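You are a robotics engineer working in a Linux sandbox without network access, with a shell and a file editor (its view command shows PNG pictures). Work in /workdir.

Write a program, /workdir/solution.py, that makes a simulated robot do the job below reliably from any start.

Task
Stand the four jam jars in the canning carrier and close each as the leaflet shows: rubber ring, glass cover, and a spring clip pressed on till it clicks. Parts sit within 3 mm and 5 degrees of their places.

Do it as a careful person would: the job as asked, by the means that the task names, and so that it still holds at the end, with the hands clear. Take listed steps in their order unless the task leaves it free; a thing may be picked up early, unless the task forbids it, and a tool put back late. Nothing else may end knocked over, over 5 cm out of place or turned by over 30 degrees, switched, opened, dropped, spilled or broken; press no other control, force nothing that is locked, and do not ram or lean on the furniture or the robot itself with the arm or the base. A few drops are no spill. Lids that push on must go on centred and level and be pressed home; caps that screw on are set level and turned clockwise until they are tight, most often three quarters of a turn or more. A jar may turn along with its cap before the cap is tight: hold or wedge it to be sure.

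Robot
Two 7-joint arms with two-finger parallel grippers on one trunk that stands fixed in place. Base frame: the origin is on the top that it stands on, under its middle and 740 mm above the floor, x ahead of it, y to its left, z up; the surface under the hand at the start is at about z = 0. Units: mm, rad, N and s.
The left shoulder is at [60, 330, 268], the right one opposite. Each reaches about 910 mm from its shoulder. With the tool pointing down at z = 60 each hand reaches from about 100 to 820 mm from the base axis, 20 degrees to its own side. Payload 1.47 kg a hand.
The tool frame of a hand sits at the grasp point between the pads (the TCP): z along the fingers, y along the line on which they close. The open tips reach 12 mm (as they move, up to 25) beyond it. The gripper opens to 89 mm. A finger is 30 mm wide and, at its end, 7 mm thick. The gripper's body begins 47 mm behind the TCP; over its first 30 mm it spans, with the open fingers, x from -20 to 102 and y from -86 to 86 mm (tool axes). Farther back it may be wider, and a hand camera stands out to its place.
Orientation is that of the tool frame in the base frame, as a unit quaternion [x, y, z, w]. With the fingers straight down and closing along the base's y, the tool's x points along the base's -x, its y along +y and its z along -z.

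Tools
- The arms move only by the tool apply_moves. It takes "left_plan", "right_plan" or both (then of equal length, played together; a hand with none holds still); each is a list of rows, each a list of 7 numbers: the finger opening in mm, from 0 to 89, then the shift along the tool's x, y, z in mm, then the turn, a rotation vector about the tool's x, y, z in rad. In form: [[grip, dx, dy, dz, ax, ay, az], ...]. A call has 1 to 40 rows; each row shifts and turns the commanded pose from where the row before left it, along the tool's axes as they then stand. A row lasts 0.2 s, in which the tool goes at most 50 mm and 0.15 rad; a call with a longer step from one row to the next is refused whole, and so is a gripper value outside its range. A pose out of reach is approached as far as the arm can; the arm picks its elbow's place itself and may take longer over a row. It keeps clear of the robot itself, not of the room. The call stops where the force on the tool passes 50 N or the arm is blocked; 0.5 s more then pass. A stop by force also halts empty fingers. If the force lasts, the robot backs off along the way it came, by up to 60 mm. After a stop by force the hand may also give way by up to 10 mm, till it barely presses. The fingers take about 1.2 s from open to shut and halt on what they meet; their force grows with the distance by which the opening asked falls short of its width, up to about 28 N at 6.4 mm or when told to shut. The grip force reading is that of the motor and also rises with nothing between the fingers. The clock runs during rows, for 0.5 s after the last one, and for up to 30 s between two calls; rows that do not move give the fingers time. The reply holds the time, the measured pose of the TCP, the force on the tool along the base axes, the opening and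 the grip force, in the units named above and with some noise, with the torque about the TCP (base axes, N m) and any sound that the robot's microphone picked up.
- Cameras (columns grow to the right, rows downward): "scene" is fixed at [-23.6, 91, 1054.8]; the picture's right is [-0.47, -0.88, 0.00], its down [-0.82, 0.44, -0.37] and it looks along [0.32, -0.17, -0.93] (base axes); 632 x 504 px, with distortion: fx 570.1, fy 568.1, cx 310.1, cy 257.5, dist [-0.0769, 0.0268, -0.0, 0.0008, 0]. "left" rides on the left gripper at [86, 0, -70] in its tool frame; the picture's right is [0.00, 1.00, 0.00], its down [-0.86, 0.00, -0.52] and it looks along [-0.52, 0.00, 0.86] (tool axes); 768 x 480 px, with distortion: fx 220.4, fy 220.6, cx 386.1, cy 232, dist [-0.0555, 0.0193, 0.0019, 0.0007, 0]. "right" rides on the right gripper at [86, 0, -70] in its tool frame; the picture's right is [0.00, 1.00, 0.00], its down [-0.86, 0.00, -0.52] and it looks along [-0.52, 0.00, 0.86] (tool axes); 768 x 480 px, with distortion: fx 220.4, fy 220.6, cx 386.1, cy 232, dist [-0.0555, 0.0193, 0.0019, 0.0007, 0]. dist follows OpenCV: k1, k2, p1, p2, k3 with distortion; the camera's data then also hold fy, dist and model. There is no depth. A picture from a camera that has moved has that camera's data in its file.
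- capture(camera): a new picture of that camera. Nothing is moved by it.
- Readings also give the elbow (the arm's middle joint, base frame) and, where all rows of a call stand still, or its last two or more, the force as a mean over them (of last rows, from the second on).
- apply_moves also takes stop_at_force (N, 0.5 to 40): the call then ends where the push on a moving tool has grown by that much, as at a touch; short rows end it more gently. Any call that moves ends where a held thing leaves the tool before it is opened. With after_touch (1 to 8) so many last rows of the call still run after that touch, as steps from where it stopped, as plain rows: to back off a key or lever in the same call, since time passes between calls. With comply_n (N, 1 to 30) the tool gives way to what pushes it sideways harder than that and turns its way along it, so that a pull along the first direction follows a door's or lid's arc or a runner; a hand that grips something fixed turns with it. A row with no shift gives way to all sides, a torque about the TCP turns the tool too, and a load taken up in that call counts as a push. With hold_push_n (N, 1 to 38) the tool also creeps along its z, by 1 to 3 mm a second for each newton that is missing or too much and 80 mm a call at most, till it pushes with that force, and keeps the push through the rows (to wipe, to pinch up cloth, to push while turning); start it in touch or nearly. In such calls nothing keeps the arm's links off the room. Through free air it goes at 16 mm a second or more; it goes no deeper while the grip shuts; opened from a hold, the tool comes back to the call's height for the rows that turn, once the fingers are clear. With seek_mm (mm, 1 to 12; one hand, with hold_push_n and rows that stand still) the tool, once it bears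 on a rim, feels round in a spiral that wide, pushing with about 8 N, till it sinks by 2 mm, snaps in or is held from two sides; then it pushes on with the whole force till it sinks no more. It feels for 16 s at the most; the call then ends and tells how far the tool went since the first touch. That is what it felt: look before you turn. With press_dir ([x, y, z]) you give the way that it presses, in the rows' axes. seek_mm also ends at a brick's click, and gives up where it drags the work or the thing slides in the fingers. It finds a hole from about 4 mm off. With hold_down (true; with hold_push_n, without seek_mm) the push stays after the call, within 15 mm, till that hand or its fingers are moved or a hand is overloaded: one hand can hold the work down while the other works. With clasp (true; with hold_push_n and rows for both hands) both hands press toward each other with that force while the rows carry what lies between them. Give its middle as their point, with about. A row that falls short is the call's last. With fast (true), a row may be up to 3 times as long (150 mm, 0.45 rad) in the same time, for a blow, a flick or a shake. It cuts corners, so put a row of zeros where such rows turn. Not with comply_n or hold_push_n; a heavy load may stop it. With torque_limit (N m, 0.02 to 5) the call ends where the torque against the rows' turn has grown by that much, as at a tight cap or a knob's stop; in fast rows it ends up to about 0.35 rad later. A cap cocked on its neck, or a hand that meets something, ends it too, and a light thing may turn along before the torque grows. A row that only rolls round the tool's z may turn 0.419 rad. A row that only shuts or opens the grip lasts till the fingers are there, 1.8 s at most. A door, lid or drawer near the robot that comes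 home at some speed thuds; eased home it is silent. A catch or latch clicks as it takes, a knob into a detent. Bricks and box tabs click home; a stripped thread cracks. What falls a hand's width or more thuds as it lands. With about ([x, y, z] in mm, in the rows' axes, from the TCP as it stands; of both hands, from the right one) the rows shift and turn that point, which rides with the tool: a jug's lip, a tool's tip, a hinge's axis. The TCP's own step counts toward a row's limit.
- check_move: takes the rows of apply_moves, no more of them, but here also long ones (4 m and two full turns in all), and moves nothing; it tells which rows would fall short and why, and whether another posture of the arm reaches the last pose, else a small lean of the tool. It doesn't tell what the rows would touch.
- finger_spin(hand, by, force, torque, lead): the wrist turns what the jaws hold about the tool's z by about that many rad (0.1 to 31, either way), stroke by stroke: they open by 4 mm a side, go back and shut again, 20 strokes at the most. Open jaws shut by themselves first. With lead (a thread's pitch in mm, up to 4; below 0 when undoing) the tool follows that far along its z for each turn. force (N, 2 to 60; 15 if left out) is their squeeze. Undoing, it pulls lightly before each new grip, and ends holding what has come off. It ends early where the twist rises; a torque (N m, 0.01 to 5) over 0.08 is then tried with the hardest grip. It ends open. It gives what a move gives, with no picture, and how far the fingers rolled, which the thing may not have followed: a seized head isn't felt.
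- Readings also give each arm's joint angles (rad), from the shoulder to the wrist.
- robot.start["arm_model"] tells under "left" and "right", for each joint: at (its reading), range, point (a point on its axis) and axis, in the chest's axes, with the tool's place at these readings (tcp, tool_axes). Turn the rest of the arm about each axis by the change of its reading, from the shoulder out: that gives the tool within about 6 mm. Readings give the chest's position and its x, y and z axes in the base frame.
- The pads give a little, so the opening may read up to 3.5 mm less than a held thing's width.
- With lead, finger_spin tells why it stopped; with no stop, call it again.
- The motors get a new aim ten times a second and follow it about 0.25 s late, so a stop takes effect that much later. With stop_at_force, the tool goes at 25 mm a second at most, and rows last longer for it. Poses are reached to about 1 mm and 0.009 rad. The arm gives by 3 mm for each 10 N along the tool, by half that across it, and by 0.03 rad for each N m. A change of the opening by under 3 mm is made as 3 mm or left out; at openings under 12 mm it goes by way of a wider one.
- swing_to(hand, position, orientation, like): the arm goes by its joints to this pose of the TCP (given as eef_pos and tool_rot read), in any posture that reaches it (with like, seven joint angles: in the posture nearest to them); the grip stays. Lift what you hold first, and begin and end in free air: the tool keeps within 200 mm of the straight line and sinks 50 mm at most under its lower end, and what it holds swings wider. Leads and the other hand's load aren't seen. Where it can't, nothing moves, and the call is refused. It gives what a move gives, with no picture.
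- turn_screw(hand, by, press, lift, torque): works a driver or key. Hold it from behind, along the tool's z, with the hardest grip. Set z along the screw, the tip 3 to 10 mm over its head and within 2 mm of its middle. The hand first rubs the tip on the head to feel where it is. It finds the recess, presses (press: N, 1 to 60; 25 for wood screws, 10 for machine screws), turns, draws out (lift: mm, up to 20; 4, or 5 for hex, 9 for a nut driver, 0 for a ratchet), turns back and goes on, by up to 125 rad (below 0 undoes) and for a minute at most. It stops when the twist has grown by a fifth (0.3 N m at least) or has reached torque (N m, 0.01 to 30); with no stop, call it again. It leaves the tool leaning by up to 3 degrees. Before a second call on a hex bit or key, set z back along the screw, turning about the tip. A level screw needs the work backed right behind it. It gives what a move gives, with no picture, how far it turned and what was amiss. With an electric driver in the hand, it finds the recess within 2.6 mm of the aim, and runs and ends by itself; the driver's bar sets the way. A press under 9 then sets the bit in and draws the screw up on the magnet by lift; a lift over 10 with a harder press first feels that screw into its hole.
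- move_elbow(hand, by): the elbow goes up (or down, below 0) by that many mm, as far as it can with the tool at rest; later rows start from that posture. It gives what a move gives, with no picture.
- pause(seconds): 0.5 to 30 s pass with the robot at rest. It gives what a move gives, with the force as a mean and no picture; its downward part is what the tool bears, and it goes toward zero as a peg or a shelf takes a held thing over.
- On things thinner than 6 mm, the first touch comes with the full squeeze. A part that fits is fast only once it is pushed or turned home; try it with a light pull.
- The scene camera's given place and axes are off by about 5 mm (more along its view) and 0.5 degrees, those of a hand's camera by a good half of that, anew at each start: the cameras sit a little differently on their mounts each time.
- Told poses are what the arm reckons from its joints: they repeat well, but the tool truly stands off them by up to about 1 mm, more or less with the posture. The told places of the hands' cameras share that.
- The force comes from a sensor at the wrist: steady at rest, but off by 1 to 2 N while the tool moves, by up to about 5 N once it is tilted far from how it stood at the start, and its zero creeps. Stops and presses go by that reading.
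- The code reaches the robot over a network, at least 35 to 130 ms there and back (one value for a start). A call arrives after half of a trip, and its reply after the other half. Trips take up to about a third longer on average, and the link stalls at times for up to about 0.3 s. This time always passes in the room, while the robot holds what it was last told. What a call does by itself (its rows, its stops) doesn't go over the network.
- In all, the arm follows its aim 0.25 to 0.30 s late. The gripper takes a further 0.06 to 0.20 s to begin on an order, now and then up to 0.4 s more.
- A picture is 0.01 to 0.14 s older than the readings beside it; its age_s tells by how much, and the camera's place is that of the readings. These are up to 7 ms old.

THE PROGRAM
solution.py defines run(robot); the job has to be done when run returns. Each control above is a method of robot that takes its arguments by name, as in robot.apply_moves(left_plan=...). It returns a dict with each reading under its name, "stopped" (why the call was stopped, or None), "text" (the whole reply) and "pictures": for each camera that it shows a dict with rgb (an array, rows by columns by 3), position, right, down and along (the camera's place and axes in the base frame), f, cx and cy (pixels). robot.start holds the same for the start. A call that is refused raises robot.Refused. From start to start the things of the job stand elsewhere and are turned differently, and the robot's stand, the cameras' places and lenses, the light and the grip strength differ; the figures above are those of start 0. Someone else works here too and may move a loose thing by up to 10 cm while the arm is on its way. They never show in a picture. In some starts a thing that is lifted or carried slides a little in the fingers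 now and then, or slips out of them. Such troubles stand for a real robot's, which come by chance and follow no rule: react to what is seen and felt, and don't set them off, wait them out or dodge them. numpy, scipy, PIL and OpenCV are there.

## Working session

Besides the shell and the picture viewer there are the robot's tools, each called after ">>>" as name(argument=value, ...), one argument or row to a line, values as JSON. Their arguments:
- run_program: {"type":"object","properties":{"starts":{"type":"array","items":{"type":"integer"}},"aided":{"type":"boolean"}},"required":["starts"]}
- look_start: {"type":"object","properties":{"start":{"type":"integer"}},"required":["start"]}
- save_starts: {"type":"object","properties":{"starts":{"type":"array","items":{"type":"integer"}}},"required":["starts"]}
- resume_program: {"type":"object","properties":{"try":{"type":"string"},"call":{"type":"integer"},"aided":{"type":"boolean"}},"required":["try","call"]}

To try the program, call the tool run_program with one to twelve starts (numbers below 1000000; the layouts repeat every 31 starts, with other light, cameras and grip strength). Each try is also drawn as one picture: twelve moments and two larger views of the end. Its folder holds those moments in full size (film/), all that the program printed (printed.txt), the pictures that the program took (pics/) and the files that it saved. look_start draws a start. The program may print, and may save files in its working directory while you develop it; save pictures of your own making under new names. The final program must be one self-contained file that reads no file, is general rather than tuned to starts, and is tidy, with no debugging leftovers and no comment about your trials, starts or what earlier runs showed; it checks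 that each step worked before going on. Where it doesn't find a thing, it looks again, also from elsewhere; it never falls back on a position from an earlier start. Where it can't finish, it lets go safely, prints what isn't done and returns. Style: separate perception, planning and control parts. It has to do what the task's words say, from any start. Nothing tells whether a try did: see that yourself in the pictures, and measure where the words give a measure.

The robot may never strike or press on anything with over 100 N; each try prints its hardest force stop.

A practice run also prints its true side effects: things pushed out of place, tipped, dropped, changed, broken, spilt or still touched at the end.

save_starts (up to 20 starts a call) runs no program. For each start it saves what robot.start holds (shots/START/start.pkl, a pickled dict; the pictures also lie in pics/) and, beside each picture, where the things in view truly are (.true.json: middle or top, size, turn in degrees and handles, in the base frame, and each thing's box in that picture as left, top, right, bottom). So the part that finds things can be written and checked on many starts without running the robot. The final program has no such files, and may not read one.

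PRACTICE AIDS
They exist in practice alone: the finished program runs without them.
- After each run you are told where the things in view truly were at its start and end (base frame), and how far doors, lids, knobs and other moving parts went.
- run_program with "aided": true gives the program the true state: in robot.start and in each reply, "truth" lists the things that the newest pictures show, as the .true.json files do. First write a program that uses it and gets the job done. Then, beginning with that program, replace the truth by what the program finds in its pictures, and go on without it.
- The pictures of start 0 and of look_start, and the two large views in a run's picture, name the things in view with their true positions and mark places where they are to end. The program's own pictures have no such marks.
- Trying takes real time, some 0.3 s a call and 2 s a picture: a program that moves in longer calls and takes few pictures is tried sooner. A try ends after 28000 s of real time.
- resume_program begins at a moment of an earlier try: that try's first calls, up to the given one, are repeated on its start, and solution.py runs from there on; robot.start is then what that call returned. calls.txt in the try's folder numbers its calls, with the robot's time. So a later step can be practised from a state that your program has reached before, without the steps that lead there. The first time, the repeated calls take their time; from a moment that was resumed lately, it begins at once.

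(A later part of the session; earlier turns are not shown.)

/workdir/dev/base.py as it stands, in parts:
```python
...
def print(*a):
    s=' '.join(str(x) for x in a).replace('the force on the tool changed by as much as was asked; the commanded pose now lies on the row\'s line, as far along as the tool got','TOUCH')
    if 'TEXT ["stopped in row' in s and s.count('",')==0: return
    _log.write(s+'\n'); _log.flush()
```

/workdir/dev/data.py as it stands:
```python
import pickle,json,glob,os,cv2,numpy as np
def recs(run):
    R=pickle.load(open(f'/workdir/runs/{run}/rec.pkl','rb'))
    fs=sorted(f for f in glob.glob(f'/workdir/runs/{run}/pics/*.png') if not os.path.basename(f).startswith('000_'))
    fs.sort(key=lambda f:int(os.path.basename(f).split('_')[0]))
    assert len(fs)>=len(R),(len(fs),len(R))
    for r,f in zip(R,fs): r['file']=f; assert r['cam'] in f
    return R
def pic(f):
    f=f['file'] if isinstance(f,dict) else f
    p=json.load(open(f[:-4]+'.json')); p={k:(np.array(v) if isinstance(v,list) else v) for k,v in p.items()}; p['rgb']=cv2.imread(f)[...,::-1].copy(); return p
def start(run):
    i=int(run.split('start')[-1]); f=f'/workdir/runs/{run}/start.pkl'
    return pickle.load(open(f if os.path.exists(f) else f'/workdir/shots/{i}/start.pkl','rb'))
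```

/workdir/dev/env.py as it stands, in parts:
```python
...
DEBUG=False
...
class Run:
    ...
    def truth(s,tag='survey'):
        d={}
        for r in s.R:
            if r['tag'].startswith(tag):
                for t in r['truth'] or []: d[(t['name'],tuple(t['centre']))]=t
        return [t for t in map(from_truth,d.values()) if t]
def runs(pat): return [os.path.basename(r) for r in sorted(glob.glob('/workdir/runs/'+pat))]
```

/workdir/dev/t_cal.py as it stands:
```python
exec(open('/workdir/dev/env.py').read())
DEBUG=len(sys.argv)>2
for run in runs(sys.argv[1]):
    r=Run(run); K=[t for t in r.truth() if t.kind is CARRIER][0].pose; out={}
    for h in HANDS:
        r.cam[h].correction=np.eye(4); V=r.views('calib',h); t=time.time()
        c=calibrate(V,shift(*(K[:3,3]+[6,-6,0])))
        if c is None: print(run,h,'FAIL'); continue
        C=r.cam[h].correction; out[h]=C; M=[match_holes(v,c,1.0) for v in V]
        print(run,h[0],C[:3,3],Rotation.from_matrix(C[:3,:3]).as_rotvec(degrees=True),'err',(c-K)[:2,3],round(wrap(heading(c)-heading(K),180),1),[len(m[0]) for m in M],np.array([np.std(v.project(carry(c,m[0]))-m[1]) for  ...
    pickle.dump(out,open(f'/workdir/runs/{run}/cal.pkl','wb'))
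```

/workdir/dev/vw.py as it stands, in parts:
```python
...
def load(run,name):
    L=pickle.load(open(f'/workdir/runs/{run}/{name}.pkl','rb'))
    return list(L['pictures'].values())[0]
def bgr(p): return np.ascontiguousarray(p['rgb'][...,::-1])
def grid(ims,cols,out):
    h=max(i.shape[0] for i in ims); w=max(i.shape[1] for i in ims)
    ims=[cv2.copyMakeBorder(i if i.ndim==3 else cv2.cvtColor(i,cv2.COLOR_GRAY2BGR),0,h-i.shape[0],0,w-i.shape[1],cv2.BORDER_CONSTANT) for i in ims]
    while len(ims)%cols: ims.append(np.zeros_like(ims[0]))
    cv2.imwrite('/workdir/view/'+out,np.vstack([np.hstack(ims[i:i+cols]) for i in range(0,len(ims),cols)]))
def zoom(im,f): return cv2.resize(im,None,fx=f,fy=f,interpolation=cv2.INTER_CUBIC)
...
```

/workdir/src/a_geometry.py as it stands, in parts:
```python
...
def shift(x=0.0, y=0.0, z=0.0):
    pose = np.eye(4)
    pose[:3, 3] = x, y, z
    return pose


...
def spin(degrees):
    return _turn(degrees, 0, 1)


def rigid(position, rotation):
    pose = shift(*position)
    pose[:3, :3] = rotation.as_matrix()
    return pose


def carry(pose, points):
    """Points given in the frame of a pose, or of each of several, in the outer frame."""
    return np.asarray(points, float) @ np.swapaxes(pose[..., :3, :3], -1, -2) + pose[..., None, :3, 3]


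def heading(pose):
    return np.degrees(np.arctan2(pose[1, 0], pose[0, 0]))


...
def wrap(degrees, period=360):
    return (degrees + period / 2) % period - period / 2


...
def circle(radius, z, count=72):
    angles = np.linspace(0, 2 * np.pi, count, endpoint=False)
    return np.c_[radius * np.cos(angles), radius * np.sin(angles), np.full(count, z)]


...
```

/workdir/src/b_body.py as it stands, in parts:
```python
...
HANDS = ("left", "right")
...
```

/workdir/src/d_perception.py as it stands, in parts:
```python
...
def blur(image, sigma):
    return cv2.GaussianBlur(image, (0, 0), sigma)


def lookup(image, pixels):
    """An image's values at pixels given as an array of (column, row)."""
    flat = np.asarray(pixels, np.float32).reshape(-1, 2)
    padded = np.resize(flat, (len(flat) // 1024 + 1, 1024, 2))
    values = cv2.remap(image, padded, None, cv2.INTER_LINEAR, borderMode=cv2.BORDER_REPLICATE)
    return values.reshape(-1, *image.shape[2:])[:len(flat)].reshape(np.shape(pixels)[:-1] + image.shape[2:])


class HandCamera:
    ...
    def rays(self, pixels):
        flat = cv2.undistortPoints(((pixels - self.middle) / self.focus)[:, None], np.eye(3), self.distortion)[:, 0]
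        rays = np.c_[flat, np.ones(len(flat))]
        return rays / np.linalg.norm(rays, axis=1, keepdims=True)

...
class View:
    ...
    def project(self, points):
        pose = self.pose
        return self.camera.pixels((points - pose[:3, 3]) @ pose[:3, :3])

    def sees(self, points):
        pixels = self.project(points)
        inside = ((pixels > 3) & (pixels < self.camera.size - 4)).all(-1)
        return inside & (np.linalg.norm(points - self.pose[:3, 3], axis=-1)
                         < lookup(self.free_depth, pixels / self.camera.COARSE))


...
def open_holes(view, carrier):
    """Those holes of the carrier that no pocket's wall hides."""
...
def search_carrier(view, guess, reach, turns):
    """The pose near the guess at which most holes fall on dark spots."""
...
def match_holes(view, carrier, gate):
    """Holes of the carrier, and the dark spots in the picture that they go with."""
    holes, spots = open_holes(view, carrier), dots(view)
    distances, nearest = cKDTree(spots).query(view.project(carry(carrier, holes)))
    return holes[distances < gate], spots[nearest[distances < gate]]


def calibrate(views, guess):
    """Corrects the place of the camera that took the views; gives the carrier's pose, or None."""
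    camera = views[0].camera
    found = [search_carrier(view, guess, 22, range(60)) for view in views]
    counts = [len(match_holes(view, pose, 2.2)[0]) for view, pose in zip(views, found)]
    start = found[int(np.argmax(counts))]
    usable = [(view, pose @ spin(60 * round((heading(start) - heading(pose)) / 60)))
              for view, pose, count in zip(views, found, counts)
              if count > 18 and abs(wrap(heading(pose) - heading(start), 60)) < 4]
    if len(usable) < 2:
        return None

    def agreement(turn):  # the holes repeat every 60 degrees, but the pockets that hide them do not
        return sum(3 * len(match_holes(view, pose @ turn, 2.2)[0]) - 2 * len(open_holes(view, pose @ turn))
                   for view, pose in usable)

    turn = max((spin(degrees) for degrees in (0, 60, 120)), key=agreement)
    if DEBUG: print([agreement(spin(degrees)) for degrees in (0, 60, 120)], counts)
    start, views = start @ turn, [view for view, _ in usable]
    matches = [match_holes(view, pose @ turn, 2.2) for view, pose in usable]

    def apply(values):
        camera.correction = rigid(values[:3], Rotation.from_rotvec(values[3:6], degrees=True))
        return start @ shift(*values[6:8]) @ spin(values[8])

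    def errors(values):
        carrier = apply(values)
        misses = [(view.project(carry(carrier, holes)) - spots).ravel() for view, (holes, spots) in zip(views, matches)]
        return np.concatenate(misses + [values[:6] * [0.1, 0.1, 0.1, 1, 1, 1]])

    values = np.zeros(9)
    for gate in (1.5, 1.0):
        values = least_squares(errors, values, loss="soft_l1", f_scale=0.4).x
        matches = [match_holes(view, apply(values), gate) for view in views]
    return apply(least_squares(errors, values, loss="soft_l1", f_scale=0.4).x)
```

```bash
cd /workdir && python3 - <<'E'
s=open('src/d_perception.py').read()
a=s.index('def calibrate(views, guess):')
s=s[:a]+'''def calibrate(views, guess):
    """Corrects the place of the camera that took the views; gives the carrier's pose, or None."""
    found = [search_carrier(view, guess, 22, range(60)) for view in views]
    counts = [len(match_holes(view, pose, 2.2)[0]) for view, pose in zip(views, found)]
    start = found[int(np.argmax(counts))]
    usable = [(view, pose @ spin(60 * round((heading(start) - heading(pose)) / 60)))
              for view, pose, count in zip(views, found, counts)
              if count > 18 and abs(wrap(heading(pose) - heading(start), 60)) < 4]
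    if len(usable) < 2:
        return None
    views, matches = [view for view, _ in usable], [match_holes(view, pose, 2.2) for view, pose in usable]

    def apply(values):
        views[0].camera.correction = rigid(values[:3], Rotation.from_rotvec(values[3:6], degrees=True))
        return start @ shift(*values[6:8]) @ spin(values[8])

    def errors(values):
        carrier = apply(values)
        misses = [(view.project(carry(carrier, holes)) - spots).ravel() for view, (holes, spots) in zip(views, matches)]
        return np.concatenate(misses + [values[:6] * [0.1, 0.1, 0.1, 1, 1, 1]])

    def share_found(values):
        carrier = apply(values)
        return np.mean([len(match_holes(view, carrier, 1.2)[0]) / len(open_holes(view, carrier)) for view in views])

    values = np.zeros(9)
    for gate in (1.5, 1.0, 1.0):
        values = least_squares(errors, values, loss="soft_l1", f_scale=0.4).x
        # The holes repeat every 60 degrees, but the pockets that hide some of them do not.
        values = max((values + np.r_[np.zeros(8), turn] for turn in (0, 60, -60)), key=share_found)
        matches = [match_holes(view, apply(values), gate) for view in views]
    if DEBUG: print([round(share_found(values + np.r_[np.zeros(8), turn]),2) for turn in (0, 60, -60)])
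    return apply(values) if share_found(values) > 0.6 else None
'''
open('src/d_perception.py','w').write(s)
E
python3 dev/t_cal.py '01[12]_*' d | paste - - | cut -c1-150
cat > /tmp/a.py <<'E'
exec(open('/workdir/dev/env.py').read())
ims=[]
for run in ['012_start22','012_start16','012_start8','012_start30','012_start4','012_start1']:
    r=Run(run); V=r.views('survey')
    xs=np.arange(1000,-200,-3.); ys=np.arange(950,-950,-3.)
    P=np.stack(np.broadcast_arrays(xs[:,None],ys[None],0.),-1)
    S=[];W=[]
    for v in V:
        s=v.sees(P); c=lookup(v.log,v.project(P)); d=np.linalg.norm(P-v.pose[:3,3],axis=-1)
        S.append(c);W.append(s/d**4)
    S=np.array(S);W=np.array(W)
    M=(S*W[...,None]).sum(0)/(W.sum(0)[...,None]+1e-30)
    ims.append((np.exp(M)-6).clip(0,255).astype(np.uint8)[...,::-1].copy())
grid(ims,2,'a.png')
E
python3 /tmp/a.py
```

```text
[np.float64(1.0), np.float64(0.81), np.float64(0.79)]	011_start0 l [-1.77 -2.05  5.83] [ 0.18 -0.04 -0.04] err [0.04 0.61] -0.5 [66, 67, 68] [0.15 0.1
[np.float64(1.0), np.float64(0.8), np.float64(0.8)]	011_start0 r [ 1.55  0.29 -3.75] [-0.26 -0.14 -0.14] err [-0.57 -0.66] -0.2 [66, 68, 68] [0.09 0.1
[np.float64(1.0), np.float64(0.81), np.float64(0.77)]	012_start1 l [-1.91 -1.38  3.66] [-0.16  0.08  0.03] err [-0.44 -0.25] 0.2 [66, 68, 68] [0.14 0.
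[np.float64(1.0), np.float64(0.8), np.float64(0.79)]	012_start1 r [-0.58  0.27  0.66] [0.   0.14 0.04] err [ 1.23 -0.28] -0.2 [70, 66, 68] [0.11 0.12 
[np.float64(1.0), np.float64(0.81), np.float64(0.79)]	012_start12 l [ 0.85 -3.01  4.53] [-0.33 -0.04  0.06] err [0.17 0.05] 0.4 [67, 67, 69] [0.17 0.1
[np.float64(1.0), np.float64(0.75), np.float64(0.74)]	012_start12 r [0.07 1.36 2.31] [ 0.12 -0.    0.01] err [-0.14 -0.63] 0.6 [67, 61, 67] [0.14 0.12
[np.float64(1.0), np.float64(0.8), np.float64(0.8)]	012_start16 l [-1.48  0.32  2.52] [-0.18  0.14  0.23] err [ 1.28 -1.46] 0.3 [67, 56, 66] [0.13 0.1
[np.float64(1.0), np.float64(0.81), np.float64(0.8)]	012_start16 r [-3.38  0.26 -0.38] [ 0.12 -0.28 -0.12] err [ 0.82 -0.44] 0.5 [68, 68] [0.09 0.08] 
[np.float64(1.0), np.float64(0.84), np.float64(0.81)]	012_start22 l [1.   1.29 1.29] [-0.03  0.29 -0.38] err [0.3  0.29] 0.2 [67, 67, 69] [0.12 0.12 0
[np.float64(0.99), np.float64(0.68), np.float64(0.66)]	012_start22 r [-0.43 -2.18  6.29] [-0.06 -0.1  -0.05] err [-0.38  0.43] 0.3 [54, 51, 50] [0.17 
[np.float64(0.98), np.float64(0.64), np.float64(0.66)]	012_start23 l [2.98 2.38 3.16] [ 0.22 -0.2  -0.13] err [-0.54 -1.32] 0.5 [56, 49, 57] [0.15 0.0
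[np.float64(1.0), np.float64(0.75), np.float64(0.77)]	012_start23 r [-4.05 -1.59  0.54] [0.01 0.16 0.  ] err [ 0.41 -0.24] -0.1 [68, 69, 67] [0.09 0.0
[np.float64(1.0), np.float64(0.84), np.float64(0.81)]	012_start30 l [ 0.44 -0.45 -0.37] [-0.29 -0.09  0.16] err [ 0.49 -0.97] -0.6 [68, 69, 66] [0.11 
[np.float64(1.0), np.float64(0.78), np.float64(0.78)]	012_start30 r [-0.23  1.12 -4.54] [-0.38  0.03 -0.71] err [ 0.84 -0.2 ] 0.1 [70, 61, 68] [0.13 0
[np.float64(1.0), np.float64(0.83), np.float64(0.81)]	012_start4 l [ 0.58  2.13 -1.44] [-0.26 -0.03  0.1 ] err [1.22 0.4 ] -0.2 [68, 68, 68] [0.11 0.1
[np.float64(1.0), np.float64(0.83), np.float64(0.81)]	012_start4 r [1.12 1.89 3.24] [-0.05  0.01 -0.02] err [0.6  0.59] -0.3 [68, 68, 69] [0.09 0.12 0
[np.float64(1.0), np.float64(0.79), np.float64(0.79)]	012_start6 l [-1.36  0.07  2.91] [0.02 0.24 0.2 ] err [0.3  0.13] -0.5 [67, 67, 68] [0.1  0.13 0
[np.float64(0.98), np.float64(0.69), np.float64(0.68)]	012_start6 r [-1.42  0.41  0.91] [-0.39 -0.34 -0.17] err [0.24 0.8 ] -0.1 [56, 53, 56] [0.17 0.
[np.float64(1.0), np.float64(0.82), np.float64(0.82)]	012_start8 l [ 1.25 -0.66  1.92] [-0.27  0.04 -0.15] err [-0.09  1.07] -0.5 [69, 68, 68] [0.13 0
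[np.float64(1.0), np.float64(0.83), np.float64(0.82)]	012_start8 r [ 0.94  1.27 -2.72] [ 0.21 -0.01 -0.02] err [-0.07 -0.36] -0.4 [67, 69, 70] [0.09 0
[np.float64(1.0), np.float64(0.8), np.float64(0.78)]	012_start9 l [-1.04 -0.92 -1.05] [-0.11  0.32  0.11] err [-0.49  0.43] 0.7 [66, 68, 68] [0.13 0.1
[np.float64(0.99), np.float64(0.68), np.float64(0.69)]	012_start9 r [-0.41 -2.7   0.3 ] [-0.18  0.1  -0.21] err [ 1.1  -0.26] 0.4 [59, 58, 62] [0.17 0
```

View /workdir/view/a.png

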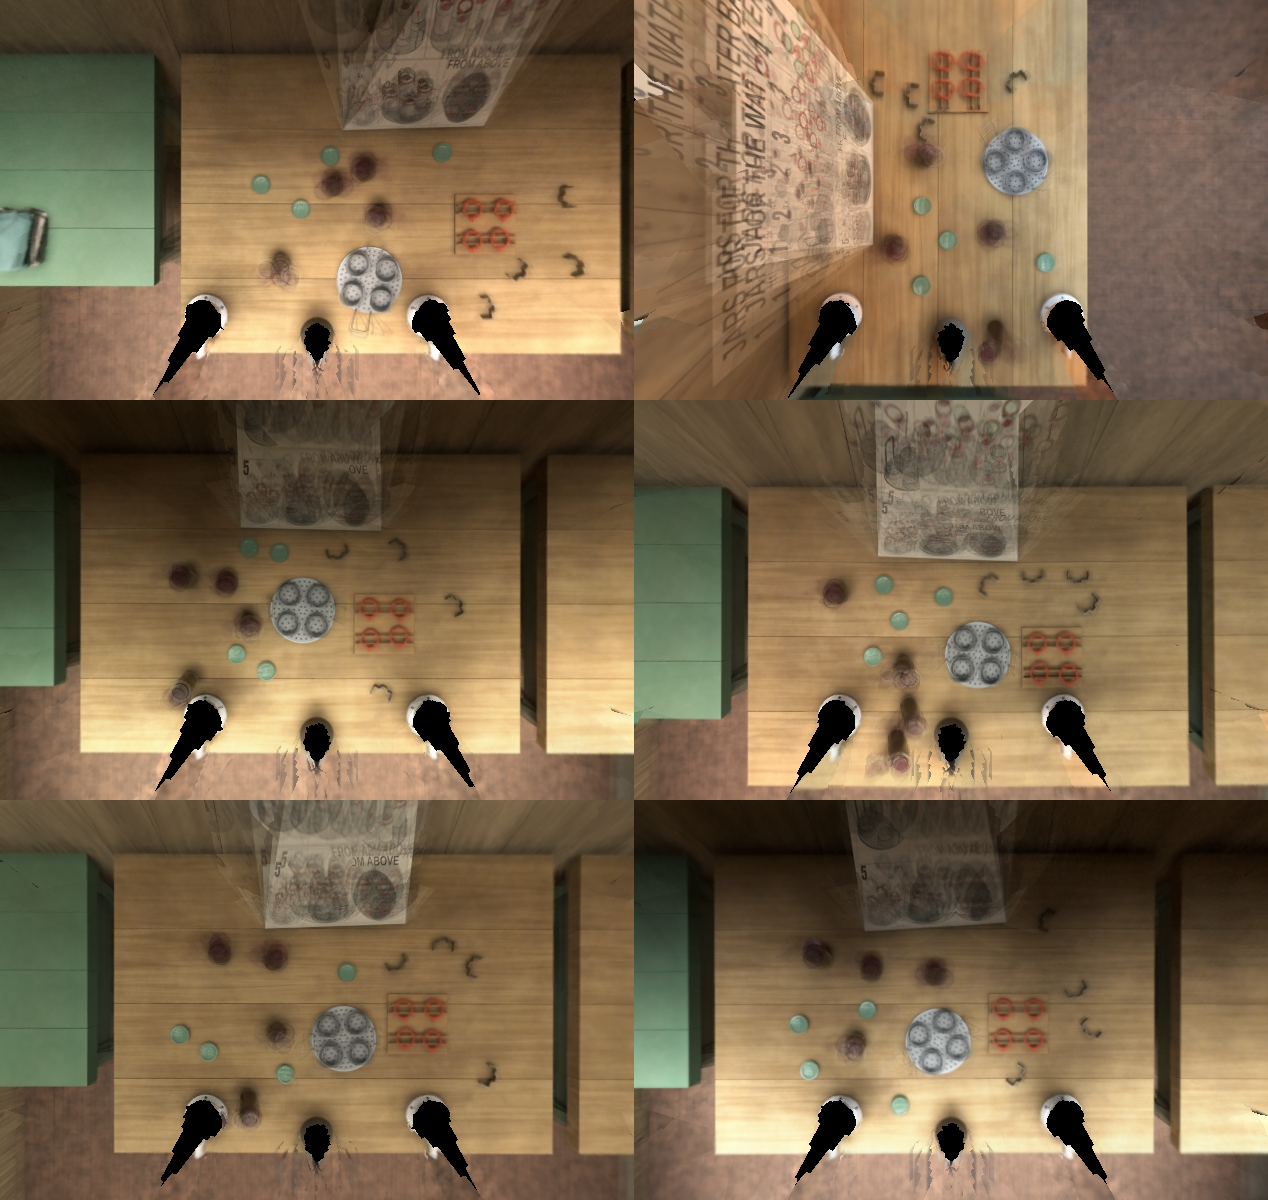

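```bash
cd /workdir && sed -i '/if DEBUG: print/d' src/d_perception.py && cat > /tmp/a.py <<'E'
exec(open('/workdir/dev/env.py').read())
import itertools
def cloud(views):
    sift=cv2.SIFT_create(nfeatures=900,contrastThreshold=0.03); F=[]
    for v in views:
        im=np.clip(128+150*(v.brightness-blur(v.brightness,12)),0,255).astype(np.uint8)
        mask=cv2.resize((v.free_depth>5000).astype(np.uint8),im.shape[::-1],interpolation=cv2.INTER_NEAREST)
        k,d=sift.detectAndCompute(im,mask)
        F.append((v.pose[:3,3],v.camera.rays(np.array([p.pt for p in k]))@v.pose[:3,:3].T,d/np.linalg.norm(d,axis=1,keepdims=True)))
    out=[]
    for (o1,r1,d1),(o2,r2,d2) in itertools.combinations(F,2):
        base=o2-o1
        if np.linalg.norm(base)<100: continue
        n=np.cross(base,r1); n/=np.linalg.norm(n,axis=1,keepdims=True)
        sim=np.where(np.abs(n@r2.T)<0.02,d1@d2.T,0)
        j=sim.argmax(1); ok=(sim.max(1)>0.85)&(sim.argmax(0)[j]==np.arange(len(j)))
        a,b=r1[ok],r2[j[ok]]; c=np.cross(a,b); cc=(c*c).sum(1)
        t=(np.cross(base,b)*c).sum(1)/(cc+1e-9)
        out.append((o1+t[:,None]*a)[(cc>0.02)&(t>100)&(t<1000)])
    return np.vstack(out)
ims=[]
for run in runs('01[12]_*'):
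    r=Run(run); V=r.views('survey')
    for h in HANDS: r.cam[h].correction=np.eye(4)
    t=time.time(); P=cloud(V); t=time.time()-t
    im=np.zeros((300,475,3),np.uint8)
    for x,y,z in P:
        if z>-30: cv2.circle(im,(int((950-y)/4),int((1000-x)/4)),1,tuple(int(c) for c in cv2.applyColorMap(np.uint8([[np.clip(z*0.8+20,0,255)]]),cv2.COLORMAP_JET)[0,0]),-1)
    cv2.putText(im,run,(5,290),0,0.5,(255,255,255)); ims.append(im); print(run,len(P),(P[:,2]>80).sum(),round(t,1))
grid(ims,3,'a.png')
E
python3 /tmp/a.py
```

```text
011_start0 1317 425 0.9
012_start1 1609 475 0.8
012_start12 1501 508 0.8
012_start16 2297 1289 0.8
012_start22 1396 426 0.7
012_start23 1545 438 0.7
012_start30 1911 589 0.8
012_start4 1686 463 0.7
012_start6 1392 389 0.8
012_start8 1594 494 0.7
012_start9 1634 554 0.8
```

View /workdir/view/a.png

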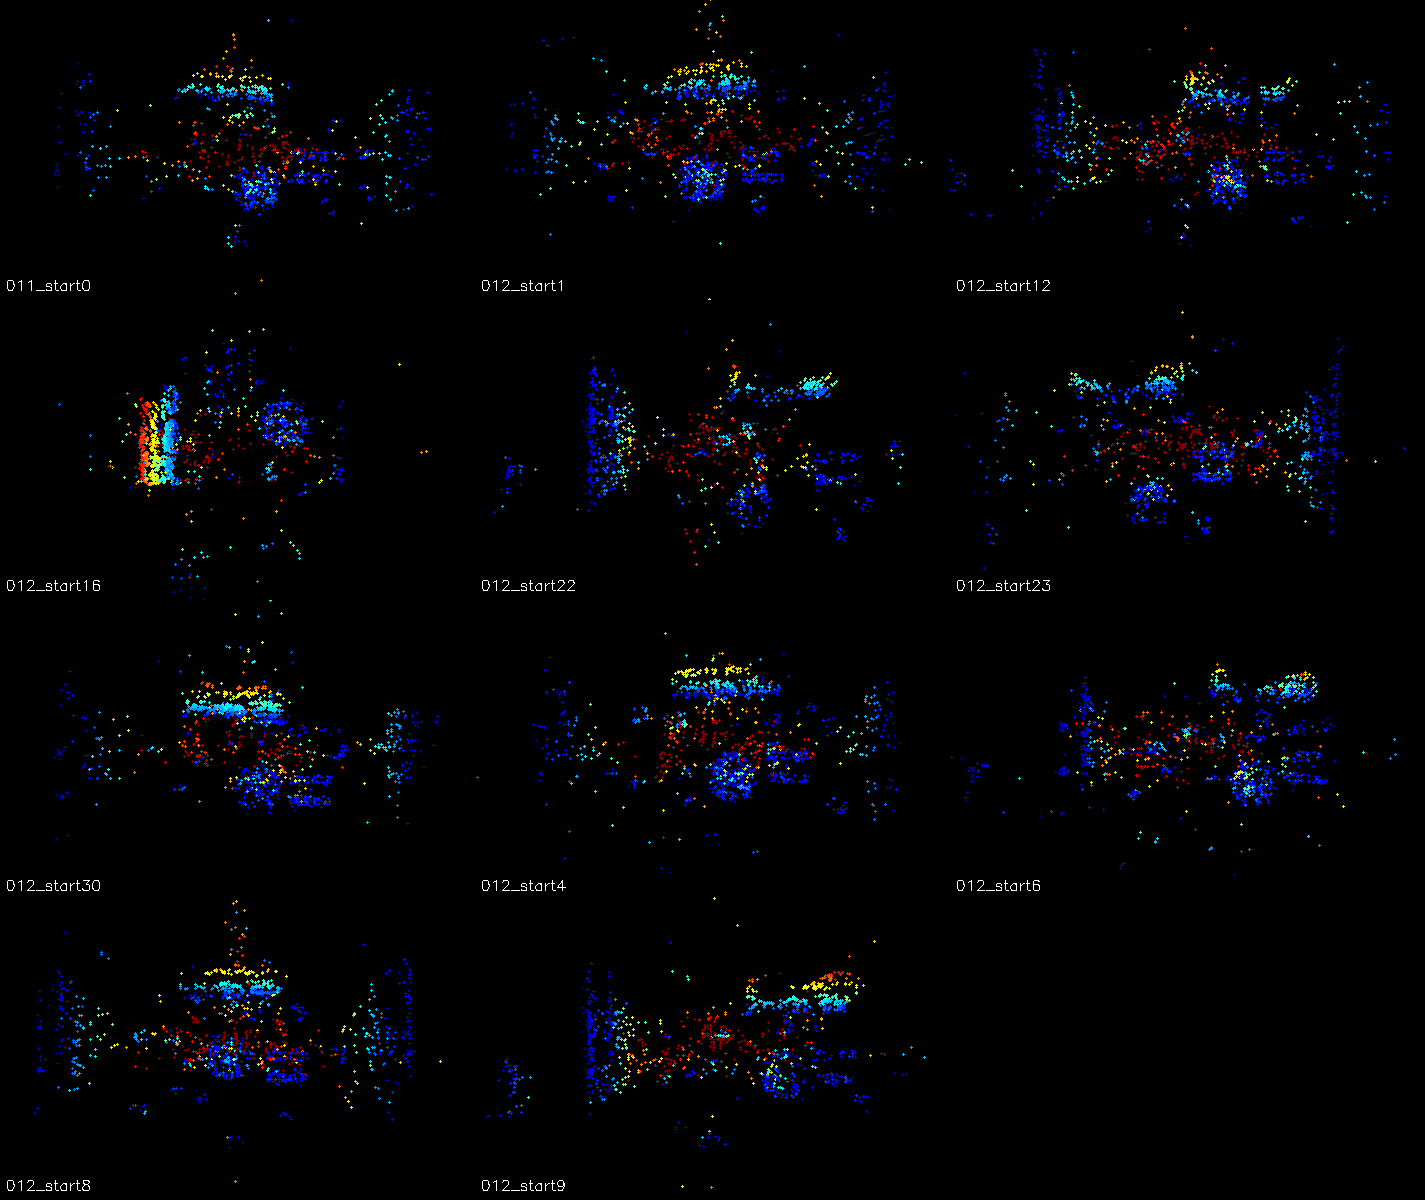

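```bash
cd /workdir && cat > /tmp/a.py <<'E'
exec(open('/workdir/dev/env.py').read())
import itertools
def cloud(views):
    sift=cv2.SIFT_create(nfeatures=1200,contrastThreshold=0.03); F=[]
    for v in views:
        im=np.clip(128+150*(v.brightness-blur(v.brightness,12)),0,255).astype(np.uint8)
        mask=cv2.resize((v.free_depth>5000).astype(np.uint8),im.shape[::-1],interpolation=cv2.INTER_NEAREST)
        k,d=sift.detectAndCompute(im,mask)
        F.append((v.pose[:3,3],v.camera.rays(np.array([p.pt for p in k]))@v.pose[:3,:3].T,d/np.linalg.norm(d,axis=1,keepdims=True)))
    out=[]
    for (o1,r1,d1),(o2,r2,d2) in itertools.combinations(F,2):
        base=o2-o1
        sim=d1@d2.T
        j=sim.argmax(1); top=np.sort(sim,1)[:,-2:]; ok=(1-top[:,1]<0.8*(1-top[:,0]))&(sim.argmax(0)[j]==np.arange(len(j)))
        a,b=r1[ok],r2[j[ok]]; c=np.cross(a,b); cc=(c*c).sum(1)+1e-9
        t=(np.cross(base,b)*c).sum(1)/cc
        out.append((o1+t[:,None]*a)[(cc>0.02)&(t>100)&(t<1000)&(np.abs(c@base)<10*np.sqrt(cc))])
    return np.vstack(out)
ims=[]
for run in runs('01[12]_*'):
    r=Run(run); V=r.views('survey'); T=r.truth()
    if len(sys.argv)>1:
      for h in HANDS: r.cam[h].correction=np.eye(4)
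    t=time.time(); P=cloud(V); t=time.time()-t
    Q=P[(P[:,2]>25)&(P[:,2]<300)]
    best=(0,)
    for yaw in range(-180,180):
      for ln in (35,):
        L=carry(spin(-yaw),Q); d=L[:,0]-L[:,2]*np.tan(np.radians(ln)); h=ndimage.gaussian_filter1d(np.histogram(d,np.arange(0,1200,2))[0].astype(float),3)
        if h.max()>best[0]: best=h.max(),yaw,h.argmax()*2+1,ln
    _,yaw,off,ln=best; L=carry(spin(-yaw),Q); d=L[:,0]-L[:,2]*np.tan(np.radians(ln))-off; I=L[np.abs(d)<10]
    A=np.linalg.lstsq(np.c_[np.ones(len(I)),I[:,1:]],I[:,0],rcond=None)[0]
    print(run,len(P),len(Q),len(I),yaw,off,'fit',A[0].round(),np.degrees(np.arctan(A[1:])),np.percentile(I[:,1],[0,2,98,100]).round(),I[:,2].max().round())
    im=np.zeros((300,475,3),np.uint8)
    for x,y,z in P:
        if z>-30: cv2.circle(im,(int((950-y)/4),int((1000-x)/4)),1,tuple(int(c) for c in cv2.applyColorMap(np.uint8([[np.clip(z*0.8+20,0,255)]]),cv2.COLORMAP_JET)[0,0]),-1)
    cv2.putText(im,run,(5,290),0,0.5,(255,255,255)); ims.append(im)
grid(ims,3,'a.png')
E
python3 /tmp/a.py; python3 /tmp/a.py u
```

```text
011_start0 715 373 191 -6 571 fit 582.0 [-1.18 31.37] [-78. -70. 299. 303.] 220.0
012_start1 829 401 194 4 609 fit 615.0 [-0.44 32.1 ] [-216. -177.  194.  196.] 200.0
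012_start12 806 422 195 0 573 fit 578.0 [-0.28 32.04] [-416. -402.  -13.   12.] 187.0
012_start16 2690 2293 1380 91 211 fit 229.0 [ 1.13 30.99] [-658. -598. -288. -270.] 247.0
012_start22 702 371 191 1 595 fit 601.0 [-0.3  31.12] [-511. -487. -101.  -82.] 180.0
012_start23 877 375 179 2 619 fit 625.0 [-0.12 32.51] [ 22.  34. 414. 491.] 195.0
012_start30 1441 964 679 -2 509 fit 517.0 [ 0.26 30.6 ] [-161. -148.  219.  552.] 193.0
012_start4 952 442 188 3 605 fit 615.0 [ 1.05 30.77] [-258. -235.  108.  111.] 184.0
012_start6 903 453 209 -4 617 fit 622.0 [-0.41 31.91] [-479. -457.  -74.  -51.] 198.0
012_start8 889 462 208 -1 601 fit 607.0 [ 0.32 31.53] [-151. -149.  218.  242.] 200.0
012_start9 970 615 375 1 529 fit 532.0 [-0.29 33.1 ] [-586. -547. -168. -150.] 252.0
011_start0 671 354 152 -4 573 fit 582.0 [-0.64 31.92] [-101.  -93.  278.  279.] 214.0
012_start1 836 415 152 5 605 fit 607.0 [-0.13 34.23] [-202. -188.  169.  185.] 203.0
012_start12 810 424 173 0 573 fit 576.0 [-0.28 32.89] [-415. -401.  -15.   12.] 190.0
012_start16 2619 2259 1332 91 207 fit 220.0 [ 0.52 32.47] [-660. -602. -285. -270.] 258.0
012_start22 700 394 121 1 587 fit 589.0 [-0.02 33.96] [-507. -479.  -97.  -78.] 197.0
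012_start23 877 439 139 -1 603 fit 611.0 [-0.34 32.25] [ 30.  60. 458. 534.] 199.0
012_start30 1437 952 594 -2 515 fit 521.0 [ 0.07 31.06] [-163. -149.  219.  226.] 185.0
012_start4 944 440 162 1 599 fit 605.0 [ 0.21 32.69] [-265. -206.  132.  135.] 189.0
012_start6 888 473 96 -4 609 fit 611.0 [-0.15 33.92] [-450. -448.  -66.  -48.] 190.0
012_start8 896 475 202 -1 597 fit 603.0 [-0.17 31.94] [-176. -152.  200.  243.] 205.0
012_start9 968 630 359 0 535 fit 534.0 [-0.8  33.44] [-575. -537. -160. -140.] 254.0
```

```bash
cd /workdir && cat > /tmp/a.py <<'E'
exec(open('/workdir/dev/env.py').read())
ims=[]
for run in runs('012_*'):
    r=Run(run)
    for v in r.views('hover clip'):
        x,y=map(float,v.rec['tag'].split()[-2:]); c=v.project(np.array([[x,y,7.]]))[0]
        ims.append(zoom(cv2.getRectSubPix(v.bgr,(150,130),tuple(map(float,c))),1.2))
print(len(ims)); grid(ims,8,'a.png')
E
python3 /tmp/a.py
```

```text
37
```

View /workdir/view/a.png

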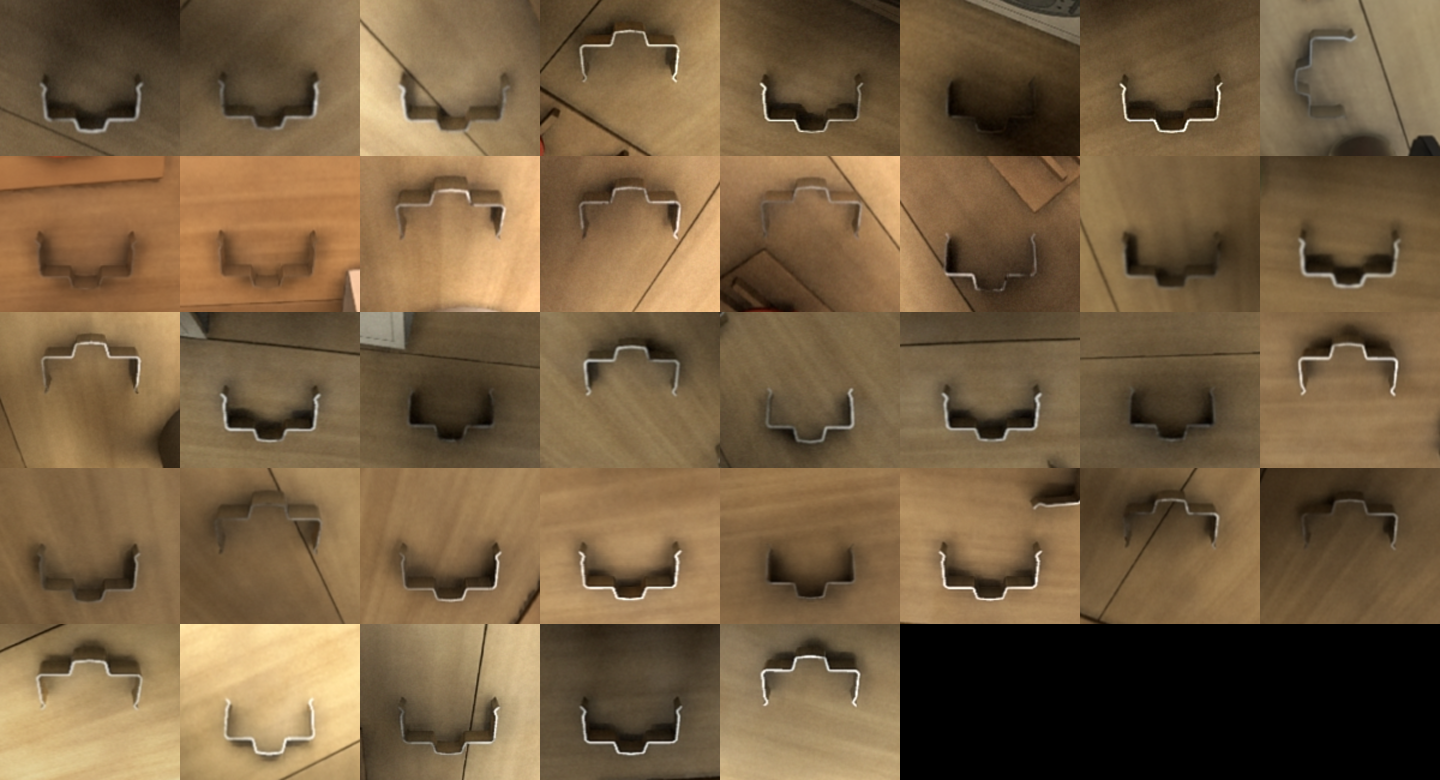

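```bash
cd /workdir && ls runs/00[3-9]*/*.pkl runs/010*/*.pkl | tr '\n' ' ' | sed 's#runs/##g; s#_start0##g; s#.pkl##g'; cat > /tmp/a.py <<'E'
exec(open('/workdir/dev/env.py').read())
ims=[]
for kind,z in (('jar',45),('cover',6),('ring',16)):
  for run in runs('012_*'):
    r=Run(run)
    for v in r.views('hover '+kind)[-1:]:
        x,y=map(float,v.rec['tag'].split()[-2:]); c=v.project(np.array([[x,y,z]]))[0]
        ims.append(zoom(cv2.getRectSubPix(v.bgr,(120,130),tuple(map(float,c))),1.5))
print(len(ims)); grid(ims,8,'a.png')
E
python3 /tmp/a.py
```

```text
003/c0 003/c1 003/c2 003/c3 003/e 003/j0 003/j1 003/j2 003/k0 003/k1 003/leaf0 003/r0 003/r1 003/r2 003/v0 003/v1 004/c0 004/c1 004/c2 004/c3 004/g0 004/g20 004/g40 004/g55 004/g70 004/g89 004/j0 004/j1 004/j2 004/j3 004/kl0 004/kl1 004/kl2 004/kl3 004/kl4 004/kl5 004/kl6 004/kl7 004/kr0 004/kr1 004/kr2 004/kr3 004/kr4 004/kr5 004/kr6 004/kr7 004/r0 004/r1 004/r2 004/r3 004/v0 004/v1 005/a 005/jarheld274 005/jarheld309 005/jarin274 005/jarin309 005/jarover274 005/jarover309 005/ring40 005/ring46 005/ring50 005/ring53 005/ringafter 005/ringtouch 005/ringup53 006/ring40 006/ring50 006/ring55 006/ring58 006/ring61 006/ringafter 006/ringtouch 006/ringup61 006/s46 006/s50 006/s53 006/sup53 007/ring35 007/ring45 007/ring51 007/ring55 007/ring58 007/ring61 007/ringafter 007/ringtouch 007/ringup35 007/ringup45 007/ringup51 007/ringup55 007/ringup58 007/ringup61 008/t0 008/t1 008/t2 008/t3 008/t4 008/t5 008/t6 008/w0 008/w1 008/w2 008/w3 009/c0 009/c1 009/c2 009/c3 009/c4 009/c5 009/c6 009/c7 009/c8 009/c9 009/v 009/v0 009/v1 009/v2 009/v3 010/p0 010/p1 010/p2 29
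```

View /workdir/view/a.png

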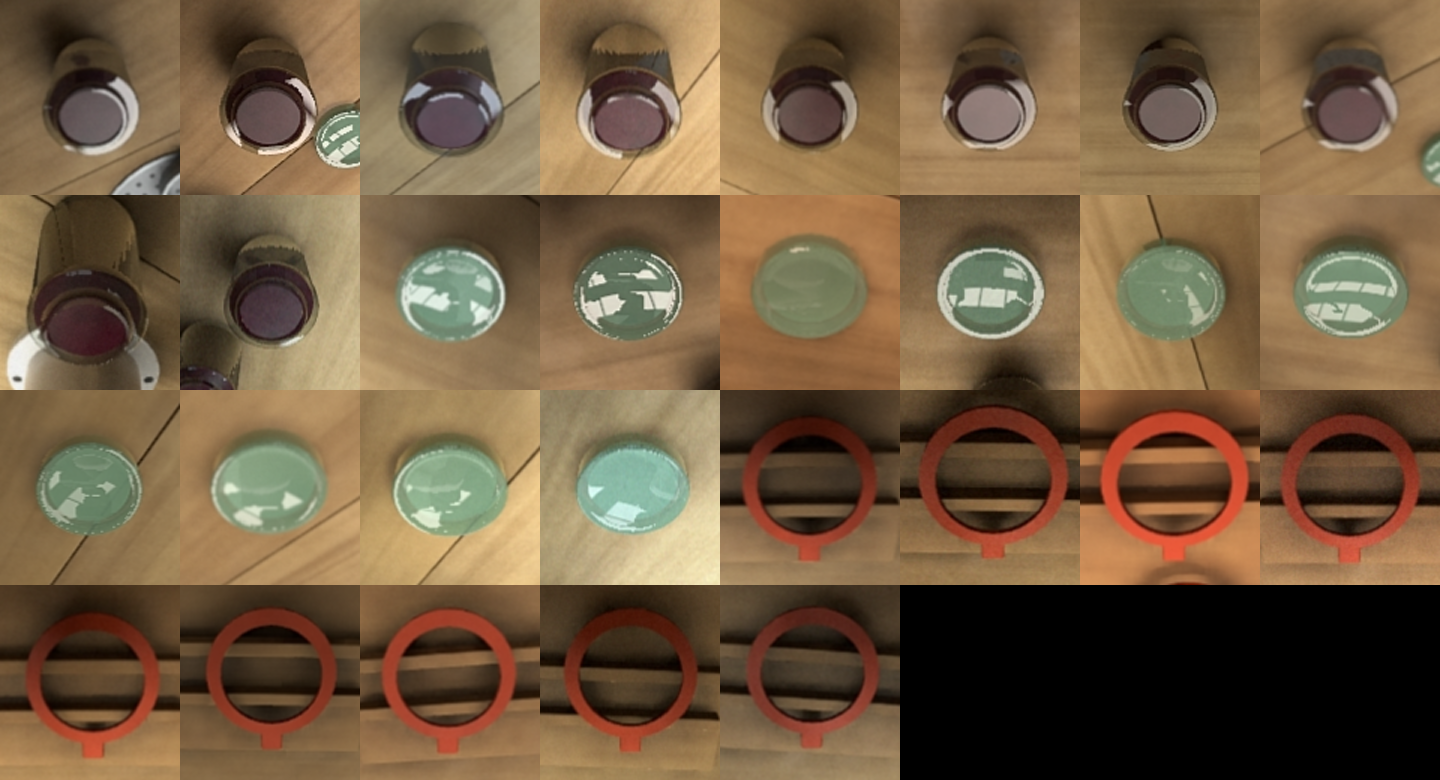

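```bash
cd /workdir && cat > /tmp/a.py <<'E'
exec(open('/workdir/dev/env.py').read())
from vw import load,bgr
ims=[]
for n in '005/jarheld274 005/jarover274 005/jarin274 008/t0 008/t1 008/t2 008/t3 008/t4 008/t5 008/t6 009/v0 009/v1 009/v2 009/v3 009/c0 009/c1 009/c2 009/c3 009/c4 009/c5 009/c6 009/c7 009/c8 009/c9 010/p0 010/p1 010/p2'.split():
    a,b=n.split('/'); im=bgr(load(a+'_start0',b))[100:380,266:506].copy(); cv2.putText(im,n,(3,12),0,0.45,(0,255,255)); ims.append(im)
grid(ims,6,'a.png')
E
python3 /tmp/a.py
```

```text
(no output)
```

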